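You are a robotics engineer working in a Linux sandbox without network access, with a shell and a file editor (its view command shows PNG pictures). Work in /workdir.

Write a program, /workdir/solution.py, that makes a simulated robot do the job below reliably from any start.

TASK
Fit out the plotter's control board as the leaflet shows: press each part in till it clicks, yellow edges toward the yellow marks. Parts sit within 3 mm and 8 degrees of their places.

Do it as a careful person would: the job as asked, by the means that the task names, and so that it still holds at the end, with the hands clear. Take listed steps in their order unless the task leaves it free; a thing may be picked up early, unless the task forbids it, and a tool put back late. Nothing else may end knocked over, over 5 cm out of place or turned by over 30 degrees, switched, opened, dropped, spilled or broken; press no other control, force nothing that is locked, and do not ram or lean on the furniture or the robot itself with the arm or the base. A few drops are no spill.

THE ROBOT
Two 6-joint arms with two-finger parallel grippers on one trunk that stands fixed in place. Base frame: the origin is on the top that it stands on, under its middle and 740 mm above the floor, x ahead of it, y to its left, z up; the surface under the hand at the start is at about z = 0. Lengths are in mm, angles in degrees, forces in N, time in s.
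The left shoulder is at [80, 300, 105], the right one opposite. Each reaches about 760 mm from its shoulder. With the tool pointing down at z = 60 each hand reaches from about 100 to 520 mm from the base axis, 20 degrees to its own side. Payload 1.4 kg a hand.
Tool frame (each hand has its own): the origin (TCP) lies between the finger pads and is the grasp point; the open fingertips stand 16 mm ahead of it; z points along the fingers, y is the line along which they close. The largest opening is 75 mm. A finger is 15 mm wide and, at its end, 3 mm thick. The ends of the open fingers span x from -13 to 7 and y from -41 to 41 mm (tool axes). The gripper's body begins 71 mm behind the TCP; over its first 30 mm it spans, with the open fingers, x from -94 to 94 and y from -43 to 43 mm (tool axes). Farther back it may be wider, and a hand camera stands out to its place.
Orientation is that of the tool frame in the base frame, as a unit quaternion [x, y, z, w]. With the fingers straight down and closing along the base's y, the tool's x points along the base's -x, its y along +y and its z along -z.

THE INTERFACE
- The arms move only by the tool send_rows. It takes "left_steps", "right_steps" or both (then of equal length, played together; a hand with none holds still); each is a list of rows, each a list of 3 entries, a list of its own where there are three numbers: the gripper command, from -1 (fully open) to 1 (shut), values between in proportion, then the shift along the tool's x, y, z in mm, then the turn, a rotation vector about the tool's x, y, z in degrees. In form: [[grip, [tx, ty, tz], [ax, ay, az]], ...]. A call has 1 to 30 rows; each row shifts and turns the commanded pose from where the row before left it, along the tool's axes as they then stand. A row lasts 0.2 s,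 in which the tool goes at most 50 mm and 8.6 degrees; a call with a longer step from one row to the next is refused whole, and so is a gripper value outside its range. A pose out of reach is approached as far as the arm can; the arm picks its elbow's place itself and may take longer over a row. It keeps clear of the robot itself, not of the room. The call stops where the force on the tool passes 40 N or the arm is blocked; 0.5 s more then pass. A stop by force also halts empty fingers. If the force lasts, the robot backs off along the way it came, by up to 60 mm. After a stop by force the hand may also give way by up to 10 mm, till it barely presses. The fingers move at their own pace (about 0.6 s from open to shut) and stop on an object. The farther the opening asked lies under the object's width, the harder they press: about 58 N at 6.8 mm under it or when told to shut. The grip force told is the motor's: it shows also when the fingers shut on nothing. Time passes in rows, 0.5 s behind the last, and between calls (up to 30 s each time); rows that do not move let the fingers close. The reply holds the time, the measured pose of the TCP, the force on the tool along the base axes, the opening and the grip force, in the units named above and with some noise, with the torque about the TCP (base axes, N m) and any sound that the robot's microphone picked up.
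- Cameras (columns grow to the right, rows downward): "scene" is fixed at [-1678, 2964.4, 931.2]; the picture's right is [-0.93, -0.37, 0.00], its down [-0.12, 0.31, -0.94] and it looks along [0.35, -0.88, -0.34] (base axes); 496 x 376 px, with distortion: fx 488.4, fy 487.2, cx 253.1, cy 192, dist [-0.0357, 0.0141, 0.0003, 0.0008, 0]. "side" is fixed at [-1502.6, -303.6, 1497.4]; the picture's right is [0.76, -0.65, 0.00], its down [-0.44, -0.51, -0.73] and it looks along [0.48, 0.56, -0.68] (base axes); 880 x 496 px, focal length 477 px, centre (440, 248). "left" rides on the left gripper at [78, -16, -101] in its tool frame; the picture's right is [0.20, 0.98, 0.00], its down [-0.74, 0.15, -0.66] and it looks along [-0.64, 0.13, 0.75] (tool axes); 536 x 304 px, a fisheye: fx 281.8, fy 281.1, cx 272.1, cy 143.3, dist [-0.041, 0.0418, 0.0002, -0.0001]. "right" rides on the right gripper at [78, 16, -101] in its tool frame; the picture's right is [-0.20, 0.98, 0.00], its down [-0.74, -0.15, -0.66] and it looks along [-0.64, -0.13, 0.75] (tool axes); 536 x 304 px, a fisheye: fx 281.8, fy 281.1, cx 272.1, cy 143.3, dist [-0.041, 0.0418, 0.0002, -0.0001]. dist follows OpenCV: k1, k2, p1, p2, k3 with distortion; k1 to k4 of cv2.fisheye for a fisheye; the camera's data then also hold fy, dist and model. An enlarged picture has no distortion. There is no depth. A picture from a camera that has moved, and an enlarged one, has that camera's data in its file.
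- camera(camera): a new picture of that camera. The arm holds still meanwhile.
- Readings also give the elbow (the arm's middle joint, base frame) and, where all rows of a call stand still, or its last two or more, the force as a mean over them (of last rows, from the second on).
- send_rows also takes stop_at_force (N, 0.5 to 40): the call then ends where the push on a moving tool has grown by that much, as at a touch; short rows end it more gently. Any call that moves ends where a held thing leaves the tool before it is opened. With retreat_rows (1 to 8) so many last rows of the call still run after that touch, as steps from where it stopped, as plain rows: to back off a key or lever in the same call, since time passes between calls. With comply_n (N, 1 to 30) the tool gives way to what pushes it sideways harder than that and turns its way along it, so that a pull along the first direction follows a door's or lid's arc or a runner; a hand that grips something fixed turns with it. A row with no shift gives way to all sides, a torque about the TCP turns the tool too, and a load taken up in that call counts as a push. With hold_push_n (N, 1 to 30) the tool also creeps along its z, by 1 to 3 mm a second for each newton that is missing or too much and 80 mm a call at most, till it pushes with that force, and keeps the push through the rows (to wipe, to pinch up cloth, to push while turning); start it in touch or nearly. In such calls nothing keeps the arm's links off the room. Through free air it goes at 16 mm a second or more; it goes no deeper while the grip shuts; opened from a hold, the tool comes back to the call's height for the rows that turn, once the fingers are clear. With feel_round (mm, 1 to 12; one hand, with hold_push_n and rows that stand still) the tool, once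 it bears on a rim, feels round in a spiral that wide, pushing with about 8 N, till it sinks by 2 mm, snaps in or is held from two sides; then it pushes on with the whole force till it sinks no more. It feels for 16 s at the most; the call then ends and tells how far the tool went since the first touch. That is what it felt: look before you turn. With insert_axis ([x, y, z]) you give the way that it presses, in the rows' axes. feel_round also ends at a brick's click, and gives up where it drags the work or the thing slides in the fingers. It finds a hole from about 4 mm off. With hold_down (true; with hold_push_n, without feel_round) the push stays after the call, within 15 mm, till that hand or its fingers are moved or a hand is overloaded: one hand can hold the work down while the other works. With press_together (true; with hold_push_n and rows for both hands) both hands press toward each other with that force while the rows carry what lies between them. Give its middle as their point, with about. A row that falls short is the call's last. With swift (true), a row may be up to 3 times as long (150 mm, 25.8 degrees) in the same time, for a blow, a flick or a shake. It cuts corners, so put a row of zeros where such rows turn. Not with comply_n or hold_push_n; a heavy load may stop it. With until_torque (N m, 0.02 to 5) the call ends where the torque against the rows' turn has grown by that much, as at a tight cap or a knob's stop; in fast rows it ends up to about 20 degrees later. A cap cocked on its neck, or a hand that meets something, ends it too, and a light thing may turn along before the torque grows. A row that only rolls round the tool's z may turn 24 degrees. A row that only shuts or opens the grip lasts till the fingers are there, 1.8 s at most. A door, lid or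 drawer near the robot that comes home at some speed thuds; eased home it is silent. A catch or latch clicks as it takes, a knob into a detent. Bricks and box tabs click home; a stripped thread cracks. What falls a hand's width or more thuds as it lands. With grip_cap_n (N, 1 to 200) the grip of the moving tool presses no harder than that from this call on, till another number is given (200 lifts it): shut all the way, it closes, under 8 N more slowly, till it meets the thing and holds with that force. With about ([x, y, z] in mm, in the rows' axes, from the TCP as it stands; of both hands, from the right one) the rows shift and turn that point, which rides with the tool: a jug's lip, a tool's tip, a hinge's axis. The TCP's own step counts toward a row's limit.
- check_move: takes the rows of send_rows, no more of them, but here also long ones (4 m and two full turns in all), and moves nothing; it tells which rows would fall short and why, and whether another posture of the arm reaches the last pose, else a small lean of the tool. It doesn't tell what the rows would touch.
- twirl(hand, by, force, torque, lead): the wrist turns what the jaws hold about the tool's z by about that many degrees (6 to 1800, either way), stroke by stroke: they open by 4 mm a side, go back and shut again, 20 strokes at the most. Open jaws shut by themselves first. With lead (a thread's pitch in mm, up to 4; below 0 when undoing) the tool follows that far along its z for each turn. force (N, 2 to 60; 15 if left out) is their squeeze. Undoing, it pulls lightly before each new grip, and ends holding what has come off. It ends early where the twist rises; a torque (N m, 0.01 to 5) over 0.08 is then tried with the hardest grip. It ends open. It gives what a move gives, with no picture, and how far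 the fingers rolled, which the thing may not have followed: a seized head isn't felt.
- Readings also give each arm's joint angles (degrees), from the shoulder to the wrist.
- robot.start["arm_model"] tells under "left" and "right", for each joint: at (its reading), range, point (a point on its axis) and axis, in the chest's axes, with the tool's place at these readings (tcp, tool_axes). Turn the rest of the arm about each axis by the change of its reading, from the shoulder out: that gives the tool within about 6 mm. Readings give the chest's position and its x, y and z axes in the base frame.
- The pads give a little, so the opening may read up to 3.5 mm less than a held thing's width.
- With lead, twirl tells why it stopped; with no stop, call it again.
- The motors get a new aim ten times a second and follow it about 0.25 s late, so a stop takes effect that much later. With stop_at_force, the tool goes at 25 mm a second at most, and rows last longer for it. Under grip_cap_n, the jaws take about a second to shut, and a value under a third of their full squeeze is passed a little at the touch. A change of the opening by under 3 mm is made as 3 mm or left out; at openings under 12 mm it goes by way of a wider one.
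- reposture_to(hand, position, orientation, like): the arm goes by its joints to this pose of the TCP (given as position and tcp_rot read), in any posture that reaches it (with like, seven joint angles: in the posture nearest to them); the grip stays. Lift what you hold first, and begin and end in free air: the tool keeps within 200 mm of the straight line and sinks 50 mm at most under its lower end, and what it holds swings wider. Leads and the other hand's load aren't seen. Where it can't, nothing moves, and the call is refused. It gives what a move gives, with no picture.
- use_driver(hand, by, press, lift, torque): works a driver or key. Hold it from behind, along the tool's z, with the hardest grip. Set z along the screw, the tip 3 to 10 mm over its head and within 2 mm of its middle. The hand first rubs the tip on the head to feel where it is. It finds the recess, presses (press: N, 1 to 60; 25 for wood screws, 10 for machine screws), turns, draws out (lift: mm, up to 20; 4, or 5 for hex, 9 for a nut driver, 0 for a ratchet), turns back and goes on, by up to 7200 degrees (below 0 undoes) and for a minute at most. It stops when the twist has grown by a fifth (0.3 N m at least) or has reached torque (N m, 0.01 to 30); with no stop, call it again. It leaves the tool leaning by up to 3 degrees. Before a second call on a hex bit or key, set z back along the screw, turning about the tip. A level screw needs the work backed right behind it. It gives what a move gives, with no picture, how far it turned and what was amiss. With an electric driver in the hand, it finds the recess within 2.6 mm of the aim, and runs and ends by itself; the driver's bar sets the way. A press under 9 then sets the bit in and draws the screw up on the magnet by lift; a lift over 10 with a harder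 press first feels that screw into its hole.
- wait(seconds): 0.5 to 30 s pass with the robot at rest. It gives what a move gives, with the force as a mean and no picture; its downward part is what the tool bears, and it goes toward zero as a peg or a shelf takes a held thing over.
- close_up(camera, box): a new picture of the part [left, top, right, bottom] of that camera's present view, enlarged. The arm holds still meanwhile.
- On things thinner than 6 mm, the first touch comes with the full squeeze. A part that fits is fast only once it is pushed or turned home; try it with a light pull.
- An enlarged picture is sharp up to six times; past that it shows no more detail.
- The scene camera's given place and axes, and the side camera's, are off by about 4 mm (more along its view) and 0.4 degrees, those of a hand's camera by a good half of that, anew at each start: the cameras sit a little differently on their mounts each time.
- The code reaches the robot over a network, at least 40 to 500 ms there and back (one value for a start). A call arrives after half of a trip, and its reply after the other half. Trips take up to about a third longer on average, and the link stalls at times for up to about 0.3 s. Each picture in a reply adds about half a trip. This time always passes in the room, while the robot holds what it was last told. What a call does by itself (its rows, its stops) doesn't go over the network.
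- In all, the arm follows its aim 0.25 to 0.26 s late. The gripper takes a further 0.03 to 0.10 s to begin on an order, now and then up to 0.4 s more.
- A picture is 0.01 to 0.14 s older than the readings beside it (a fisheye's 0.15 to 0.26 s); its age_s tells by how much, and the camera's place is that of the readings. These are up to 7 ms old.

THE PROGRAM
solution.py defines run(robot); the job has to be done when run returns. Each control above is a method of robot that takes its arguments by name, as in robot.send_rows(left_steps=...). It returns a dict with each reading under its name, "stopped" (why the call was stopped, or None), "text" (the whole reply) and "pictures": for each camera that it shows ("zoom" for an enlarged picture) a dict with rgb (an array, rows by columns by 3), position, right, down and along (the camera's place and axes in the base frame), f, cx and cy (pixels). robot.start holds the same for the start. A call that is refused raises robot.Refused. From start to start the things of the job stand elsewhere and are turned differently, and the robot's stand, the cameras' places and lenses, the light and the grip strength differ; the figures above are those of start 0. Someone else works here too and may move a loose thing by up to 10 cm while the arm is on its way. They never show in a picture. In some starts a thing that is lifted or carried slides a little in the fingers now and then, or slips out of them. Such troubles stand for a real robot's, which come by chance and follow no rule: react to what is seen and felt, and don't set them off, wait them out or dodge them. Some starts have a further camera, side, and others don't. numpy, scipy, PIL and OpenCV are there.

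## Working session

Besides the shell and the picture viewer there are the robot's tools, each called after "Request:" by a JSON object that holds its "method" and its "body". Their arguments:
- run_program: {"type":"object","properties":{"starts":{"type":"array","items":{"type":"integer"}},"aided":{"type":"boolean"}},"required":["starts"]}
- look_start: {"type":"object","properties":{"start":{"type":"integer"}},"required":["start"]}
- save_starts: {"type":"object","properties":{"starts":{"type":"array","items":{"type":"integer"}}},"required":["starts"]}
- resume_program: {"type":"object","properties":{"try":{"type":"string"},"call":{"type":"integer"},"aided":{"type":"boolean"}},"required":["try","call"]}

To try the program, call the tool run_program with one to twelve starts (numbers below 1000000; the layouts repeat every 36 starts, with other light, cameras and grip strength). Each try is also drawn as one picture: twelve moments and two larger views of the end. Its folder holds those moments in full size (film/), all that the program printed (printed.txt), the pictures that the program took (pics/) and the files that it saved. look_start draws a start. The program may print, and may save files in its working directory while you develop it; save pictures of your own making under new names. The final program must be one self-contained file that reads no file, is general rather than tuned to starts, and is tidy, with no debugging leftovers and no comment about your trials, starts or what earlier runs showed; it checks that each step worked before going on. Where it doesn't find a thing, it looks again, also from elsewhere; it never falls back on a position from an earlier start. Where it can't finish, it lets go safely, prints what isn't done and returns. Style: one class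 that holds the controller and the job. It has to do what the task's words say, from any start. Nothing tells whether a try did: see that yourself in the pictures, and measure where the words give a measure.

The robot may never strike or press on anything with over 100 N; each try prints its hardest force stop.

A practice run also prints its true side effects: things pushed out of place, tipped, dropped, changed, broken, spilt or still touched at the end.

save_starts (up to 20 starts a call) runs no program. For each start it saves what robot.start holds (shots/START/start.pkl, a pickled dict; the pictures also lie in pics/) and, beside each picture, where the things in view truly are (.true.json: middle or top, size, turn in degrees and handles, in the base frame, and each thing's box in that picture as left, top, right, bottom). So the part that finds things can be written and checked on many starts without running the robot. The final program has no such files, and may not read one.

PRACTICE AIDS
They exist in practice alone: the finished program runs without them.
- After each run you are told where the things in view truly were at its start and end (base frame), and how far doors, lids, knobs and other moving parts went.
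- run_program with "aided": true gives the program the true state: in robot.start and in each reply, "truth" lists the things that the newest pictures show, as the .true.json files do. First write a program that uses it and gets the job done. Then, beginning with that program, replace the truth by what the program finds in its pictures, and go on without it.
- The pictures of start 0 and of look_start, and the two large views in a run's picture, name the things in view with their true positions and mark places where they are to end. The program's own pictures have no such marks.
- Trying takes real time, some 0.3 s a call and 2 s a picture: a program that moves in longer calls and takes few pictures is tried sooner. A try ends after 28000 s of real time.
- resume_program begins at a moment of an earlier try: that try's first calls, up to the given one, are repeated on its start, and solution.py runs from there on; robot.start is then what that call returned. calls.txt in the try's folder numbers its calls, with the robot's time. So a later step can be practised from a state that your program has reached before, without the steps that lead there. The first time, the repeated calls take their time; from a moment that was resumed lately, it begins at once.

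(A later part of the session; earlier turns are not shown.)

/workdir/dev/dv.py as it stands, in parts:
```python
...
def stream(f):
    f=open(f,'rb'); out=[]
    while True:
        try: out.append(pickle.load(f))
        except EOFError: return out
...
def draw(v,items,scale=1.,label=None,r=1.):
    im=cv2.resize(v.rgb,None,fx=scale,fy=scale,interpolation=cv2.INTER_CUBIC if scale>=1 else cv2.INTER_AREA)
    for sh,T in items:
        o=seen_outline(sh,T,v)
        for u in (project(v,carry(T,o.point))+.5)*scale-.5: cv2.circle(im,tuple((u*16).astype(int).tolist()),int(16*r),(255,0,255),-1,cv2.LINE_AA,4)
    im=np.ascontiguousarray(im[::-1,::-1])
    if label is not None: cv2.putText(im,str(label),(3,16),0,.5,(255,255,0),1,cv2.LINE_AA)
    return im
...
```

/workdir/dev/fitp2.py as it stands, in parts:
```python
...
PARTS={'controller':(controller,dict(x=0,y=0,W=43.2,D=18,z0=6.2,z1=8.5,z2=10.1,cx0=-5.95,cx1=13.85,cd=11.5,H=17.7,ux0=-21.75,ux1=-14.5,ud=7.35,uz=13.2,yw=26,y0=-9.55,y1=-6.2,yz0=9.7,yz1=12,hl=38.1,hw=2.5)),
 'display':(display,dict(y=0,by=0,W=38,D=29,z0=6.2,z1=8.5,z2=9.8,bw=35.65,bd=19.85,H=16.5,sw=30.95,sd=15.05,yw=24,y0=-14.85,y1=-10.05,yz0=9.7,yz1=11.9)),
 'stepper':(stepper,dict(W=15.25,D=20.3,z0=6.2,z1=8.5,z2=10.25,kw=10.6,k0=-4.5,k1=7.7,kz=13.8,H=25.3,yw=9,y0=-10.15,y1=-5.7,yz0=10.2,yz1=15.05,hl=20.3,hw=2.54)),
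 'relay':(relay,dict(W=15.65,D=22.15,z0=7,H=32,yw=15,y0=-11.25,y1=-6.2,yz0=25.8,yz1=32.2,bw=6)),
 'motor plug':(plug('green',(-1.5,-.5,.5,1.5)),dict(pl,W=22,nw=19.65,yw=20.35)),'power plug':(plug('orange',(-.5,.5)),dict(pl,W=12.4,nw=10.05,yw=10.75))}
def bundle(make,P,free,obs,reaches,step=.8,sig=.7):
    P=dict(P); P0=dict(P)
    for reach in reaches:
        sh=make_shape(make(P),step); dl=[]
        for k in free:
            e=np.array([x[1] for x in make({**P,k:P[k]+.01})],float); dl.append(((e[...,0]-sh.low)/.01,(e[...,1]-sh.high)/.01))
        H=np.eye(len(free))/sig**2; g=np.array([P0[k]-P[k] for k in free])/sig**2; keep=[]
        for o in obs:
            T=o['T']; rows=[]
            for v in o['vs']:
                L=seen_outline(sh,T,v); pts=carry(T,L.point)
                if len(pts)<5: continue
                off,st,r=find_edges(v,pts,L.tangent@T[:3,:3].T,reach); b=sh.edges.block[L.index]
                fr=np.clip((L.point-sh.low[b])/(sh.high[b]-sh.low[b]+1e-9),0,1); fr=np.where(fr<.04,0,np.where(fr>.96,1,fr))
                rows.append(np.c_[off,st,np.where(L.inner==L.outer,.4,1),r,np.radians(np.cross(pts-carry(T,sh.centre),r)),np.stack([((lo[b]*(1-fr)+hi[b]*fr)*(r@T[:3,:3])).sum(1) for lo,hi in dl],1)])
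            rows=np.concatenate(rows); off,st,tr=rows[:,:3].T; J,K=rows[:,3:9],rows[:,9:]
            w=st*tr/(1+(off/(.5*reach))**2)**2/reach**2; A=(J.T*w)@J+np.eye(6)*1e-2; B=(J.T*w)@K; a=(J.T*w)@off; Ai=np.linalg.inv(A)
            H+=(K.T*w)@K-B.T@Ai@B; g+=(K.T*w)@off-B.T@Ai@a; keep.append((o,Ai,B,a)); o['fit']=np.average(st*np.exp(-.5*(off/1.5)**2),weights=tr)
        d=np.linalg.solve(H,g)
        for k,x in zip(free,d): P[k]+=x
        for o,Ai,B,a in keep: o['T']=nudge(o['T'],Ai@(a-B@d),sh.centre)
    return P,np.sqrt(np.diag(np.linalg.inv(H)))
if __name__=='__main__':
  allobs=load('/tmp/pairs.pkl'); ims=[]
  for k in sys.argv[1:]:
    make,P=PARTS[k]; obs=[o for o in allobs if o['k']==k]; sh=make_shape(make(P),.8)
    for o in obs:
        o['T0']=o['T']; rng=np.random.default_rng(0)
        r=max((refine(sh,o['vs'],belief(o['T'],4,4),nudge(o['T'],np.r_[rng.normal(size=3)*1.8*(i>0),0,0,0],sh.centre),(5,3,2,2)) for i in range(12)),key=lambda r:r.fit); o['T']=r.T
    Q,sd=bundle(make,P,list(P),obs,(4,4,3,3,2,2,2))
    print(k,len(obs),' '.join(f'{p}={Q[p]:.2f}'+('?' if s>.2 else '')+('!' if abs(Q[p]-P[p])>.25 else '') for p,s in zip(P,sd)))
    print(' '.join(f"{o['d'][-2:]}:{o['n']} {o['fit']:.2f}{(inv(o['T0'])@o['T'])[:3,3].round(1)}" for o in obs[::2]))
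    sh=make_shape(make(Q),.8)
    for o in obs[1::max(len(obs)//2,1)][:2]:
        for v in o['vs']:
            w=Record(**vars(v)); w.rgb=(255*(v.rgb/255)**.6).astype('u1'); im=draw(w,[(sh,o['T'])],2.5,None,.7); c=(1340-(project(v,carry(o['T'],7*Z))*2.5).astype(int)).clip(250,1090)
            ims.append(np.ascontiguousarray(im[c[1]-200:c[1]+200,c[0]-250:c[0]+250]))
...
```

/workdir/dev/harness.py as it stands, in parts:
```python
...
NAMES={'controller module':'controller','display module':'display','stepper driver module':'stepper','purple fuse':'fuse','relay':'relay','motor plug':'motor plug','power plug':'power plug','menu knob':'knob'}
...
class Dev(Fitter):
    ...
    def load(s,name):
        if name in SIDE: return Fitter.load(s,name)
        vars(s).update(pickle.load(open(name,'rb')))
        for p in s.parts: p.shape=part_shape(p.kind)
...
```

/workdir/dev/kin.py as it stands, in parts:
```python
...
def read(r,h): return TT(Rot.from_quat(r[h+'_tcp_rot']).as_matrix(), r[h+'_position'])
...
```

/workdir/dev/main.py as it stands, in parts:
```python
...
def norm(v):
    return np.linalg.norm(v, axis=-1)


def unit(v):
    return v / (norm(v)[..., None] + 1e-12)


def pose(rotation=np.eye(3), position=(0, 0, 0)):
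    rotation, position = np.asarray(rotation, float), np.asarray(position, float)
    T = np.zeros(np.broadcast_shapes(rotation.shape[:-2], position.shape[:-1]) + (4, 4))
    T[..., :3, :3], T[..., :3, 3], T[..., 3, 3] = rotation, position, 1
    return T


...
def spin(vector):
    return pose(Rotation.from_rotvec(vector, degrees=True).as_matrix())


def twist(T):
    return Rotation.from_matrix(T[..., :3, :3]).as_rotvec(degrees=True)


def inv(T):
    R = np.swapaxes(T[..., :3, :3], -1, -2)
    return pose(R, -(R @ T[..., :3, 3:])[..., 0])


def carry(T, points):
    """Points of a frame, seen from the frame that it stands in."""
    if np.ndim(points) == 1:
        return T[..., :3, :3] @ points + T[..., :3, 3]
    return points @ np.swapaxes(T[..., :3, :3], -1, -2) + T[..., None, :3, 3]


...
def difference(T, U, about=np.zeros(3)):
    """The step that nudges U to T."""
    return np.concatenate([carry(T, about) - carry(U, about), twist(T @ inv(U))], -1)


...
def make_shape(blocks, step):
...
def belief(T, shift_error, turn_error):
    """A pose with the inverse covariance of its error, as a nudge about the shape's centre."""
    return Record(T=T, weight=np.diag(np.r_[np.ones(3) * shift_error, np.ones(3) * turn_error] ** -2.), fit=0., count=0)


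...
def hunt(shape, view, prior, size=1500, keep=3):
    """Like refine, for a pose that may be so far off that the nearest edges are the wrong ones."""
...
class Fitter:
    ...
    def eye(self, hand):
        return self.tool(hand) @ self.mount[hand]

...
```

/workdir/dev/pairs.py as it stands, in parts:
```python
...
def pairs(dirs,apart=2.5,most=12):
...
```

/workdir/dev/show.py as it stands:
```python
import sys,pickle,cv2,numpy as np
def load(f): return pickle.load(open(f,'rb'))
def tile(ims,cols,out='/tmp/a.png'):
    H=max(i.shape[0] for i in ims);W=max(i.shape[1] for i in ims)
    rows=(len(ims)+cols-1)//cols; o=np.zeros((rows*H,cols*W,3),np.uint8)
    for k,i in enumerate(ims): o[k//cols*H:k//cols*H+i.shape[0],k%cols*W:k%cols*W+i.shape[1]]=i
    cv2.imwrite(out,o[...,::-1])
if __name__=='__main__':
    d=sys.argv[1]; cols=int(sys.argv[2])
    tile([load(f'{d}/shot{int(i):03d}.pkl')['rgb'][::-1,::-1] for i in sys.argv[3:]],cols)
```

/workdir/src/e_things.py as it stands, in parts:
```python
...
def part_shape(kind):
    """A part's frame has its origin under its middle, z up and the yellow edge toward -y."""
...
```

```bash
cd /workdir/dev && cat > singles.py <<'E'
from dv import *
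from harness import NAMES
def level(T):
    k=np.abs(T[2,:3]).argmax(); a=T[:3,k]*np.sign(T[2,k]); c=np.cross(a,Z); return pose(spin(unit(c)*np.degrees(np.arcsin(norm(c))))[:3,:3]@T[:3,:3],T[:3,3])
out=[]; sizes={}
for d in sorted(glob.glob('/workdir/runs/03[235]_*')):
    if not os.path.exists(d+'/fits.pkl'): continue
    for n,k,T,kw in stream(d+'/fits.pkl'):
        if k=='board' or 'held' in kw: continue
        v=load(f'{d}/view{n:03d}.pkl'); sh=part_shape(k); c=carry(T,sh.centre)
        if v.tag not in('exam','study','track'): continue
        t=[t for t in v.truth if NAMES.get(t['name'])==k and norm(t['centre']-c)<18]
        if not t: continue
        sizes[k]=t[0]['size']
        if t[0].get('tilt') not in(0,90,180) or norm(twist(level(T)@inv(T)))>5 or c[2]>20 and k not in('relay',): continue
        out.append(dict(d=os.path.basename(d),n=n,k=k,T=level(T),file=f'{d}/view{n:03d}.pkl'))
pickle.dump(out,open('/tmp/singles.pkl','wb')); print(Counter(o['k'] for o in out),sizes)
E
python3 singles.py; python3 - <<'E'
s=open('/workdir/dev/fitp2.py').read()
s=s.replace("a=(J.T*w)@off; Ai=","a=(J.T*w)@off\n            if 'prior' in o: A=A+o['prior'].weight; a=a+o['prior'].weight@difference(o['prior'].T,T,sh.centre)\n            Ai=")
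s=s[:s.index("if __name__")]+'''if __name__=='__main__':
  allobs=load('/tmp/pairs.pkl'); singles=load('/tmp/singles.pkl'); ims=[]
  for k in sys.argv[1:]:
    make,P=PARTS[k]; obs=[o for o in allobs if o['k']==k and o['d']!='035_start4']; sh=make_shape(make(P),.8); one=[o for o in singles if o['k']==k][:45]
    for o in one:
        o['vs']=[load(o['file'])]; o['prior']=belief(o['T'],10,np.array([.4,.4,50])); r=hunt(part_shape(k),o['vs'][0],belief(o['T'],3,np.array([.4,.4,3]))); o['T']=r.T; o['fit']=r.fit
    obs=[o for o in one if o['fit']>.6]+obs
    Q,sd=bundle(make,P,list(P),obs,(6,6,5,4,4,3,3,2,2,2),sig=.7); pickle.dump(Q,open(f'/tmp/Q_{k}.pkl','wb'))
    print(k,len(obs),'%.2f'%np.mean([o['fit'] for o in obs]),' '.join(f'{p}={Q[p]:.2f}'+('?' if s>.2 else '')+('!' if abs(Q[p]-P[p])>.25 else '') for p,s in zip(P,sd)),flush=True)
    sh=make_shape(make(Q),.8)
    for o in sorted(obs[:-8],key=lambda o:norm(o['vs'][0].eye[:3,3]-o['T'][:3,3]))[:12:2]:
        v=o['vs'][0]; w=Record(**vars(v)); w.rgb=(255*(v.rgb/255)**.7).astype('u1'); ims.append(draw(w,[(sh,o['T'])],1,None,.5)[90:-90,90:-90])
  tile(ims,3,f'/tmp/a{len(sys.argv)}.png')
'''
open('/workdir/dev/fitp2.py','w').write(s)
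E
(python3 fitp2.py controller > /tmp/o1 & python3 fitp2.py display stepper relay 'motor plug' 'power plug' >/tmp/o2; wait; cat /tmp/o1 /tmp/o2)
```

```text
Counter({'motor plug': 45, 'stepper': 45, 'knob': 28, 'display': 24, 'relay': 24, 'controller': 22, 'power plug': 21}) {'display': [38.0, 29.0, 16.0], 'knob': [19.0, 19.0, 18.0], 'motor plug': [22.0, 13.0, 24.0], 'stepper': [15.0, 21.0, 25.0], 'fuse': [19.0, 5.0, 20.0], 'power plug': [13.0, 13.0, 24.0], 'controller': [44.0, 18.0, 18.0], 'relay': [16.0, 22.0, 32.0]}
controller 24 0.73 x=-0.02 y=-0.01 W=43.99! D=18.45! z0=6.08? z1=8.58? z2=10.06? cx0=-6.01 cx1=13.88 cd=11.92! H=17.97?! ux0=-22.43! ux1=-14.39 ud=7.63! uz=13.56?! yw=26.18 y0=-9.58 y1=-6.10 yz0=8.80?! yz1=12.16? hl=38.14 hw=2.50
display 36 0.84 y=0.09 by=0.14 W=38.40! D=29.45! z0=6.51?! z1=8.98?! z2=9.28?! bw=36.03! bd=20.10! H=16.79?! sw=31.10 sd=15.05 yw=24.09 y0=-14.81 y1=-10.02 yz0=8.73?! yz1=12.12?
stepper 49 0.74 W=15.25 D=20.49 z0=6.13? z1=8.36? z2=10.24? kw=11.30! k0=-4.56 k1=7.83 kz=13.98? H=25.58?! yw=9.04 y0=-10.20 y1=-5.64 yz0=10.11? yz1=15.04? hl=20.39 hw=2.64
relay 26 0.71 W=15.56 D=22.22 z0=7.05 H=31.93 yw=14.76 y0=-11.36 y1=-6.22 yz0=25.88 yz1=32.18 bw=6.20
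motor plug 51 0.77 y=-0.07 D=12.99! z0=8.01 H=23.94 nd=6.60 y0=-7.09! y1=-2.70? yz0=19.60? yz1=23.98 hw=3.37 hd=4.11 hy=1.93 sz=14.35? W=22.25! nw=19.88 yw=20.61?!
power plug 31 0.79 y=-0.01 D=13.03! z0=7.96 H=23.95 nd=6.77! y0=-6.70 y1=-2.64 yz0=19.81 yz1=24.17! hw=3.20 hd=3.96 hy=2.07 sz=14.91! W=12.65 nw=10.27 yw=11.29!
```

View /tmp/a2.png

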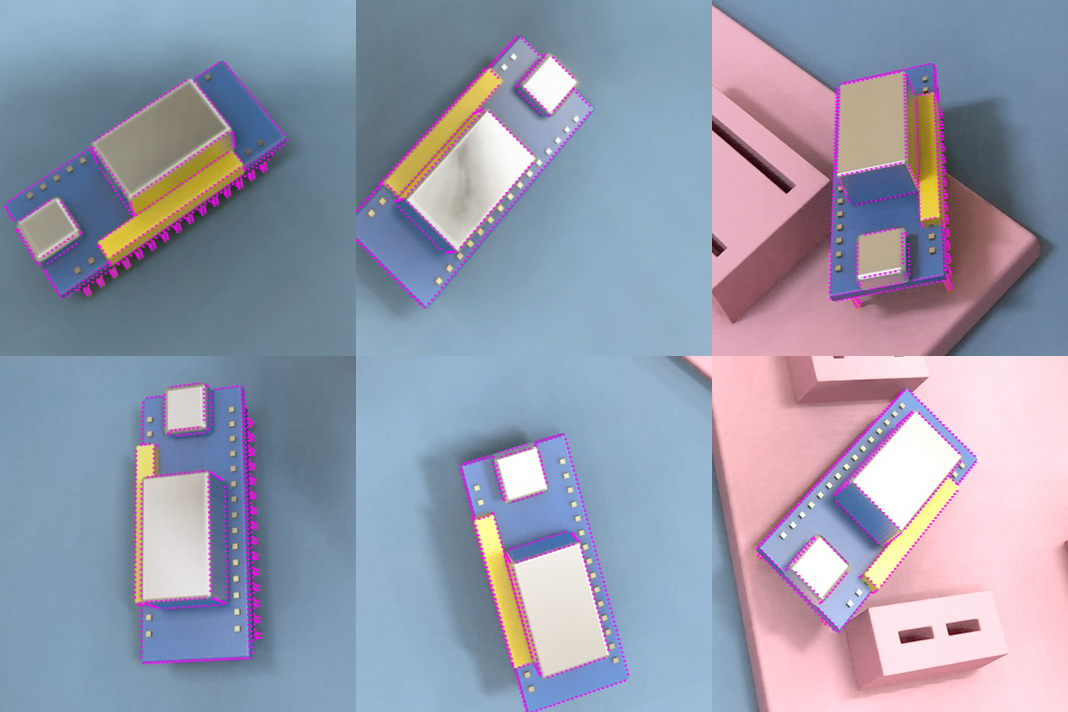

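```bash
cd /workdir; wc -l src/*.py; ls dev; ls runs | tail -5
```

```text
   255 src/a_geom.py
   100 src/b_shape.py
     6 src/build.py
    37 src/c_view.py
   195 src/d_seeing.py
   155 src/e_things.py
   189 src/g_search.py
   106 src/h_grasp.py
    85 src/i_jam.py
   200 src/m_arm.py
   120 src/n_look.py
   189 src/o_survey.py
   200 src/p_parts.py
   168 src/q_fit.py
     2 src/z_run.py
  2007 total
P.pkl
__pycache__
adopt.py
an1.py
an2.py
an3.py
an4.py
an5.py
an6.py
board.pkl
board2.pkl
boardobs.pkl
bundle.py
byname.py
calib.py
colfit.py
colours.py
crop.py
dv.py
ex.py
exp_insert.py
exp_stroke.py
exp_stuck.py
fit_controller.pkl
fit_display.pkl
fit_fuse.pkl
fit_knob.pkl
fit_motor.pkl
fit_power.pkl
fit_relay.pkl
fit_stepper.pkl
fitb3.py
fitb4.py
fitboard.py
fitboard2.py
fitp2.py
fitparts.py
harness.py
holderobs.pkl
ins.py
kin.py
label.py
labels.pkl
labels2.pkl
main.py
mounts.pkl
mv.py
pairs.py
parts0.py
parts1.py
rect.py
run_full.py
run_survey.py
samples.pkl
search0.py
show.py
singles.py
states
stiff.py
survey_sel.py
sv.py
t1.py
t10.py
t11.py
t12.py
t2.py
t3.py
t4.py
t5.py
t6.py
t7.py
t8.py
t9.py
tj.py
tp.py
truths.pkl
vis0.py
035_start16
035_start3
035_start4
035_start6
035_start9
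```

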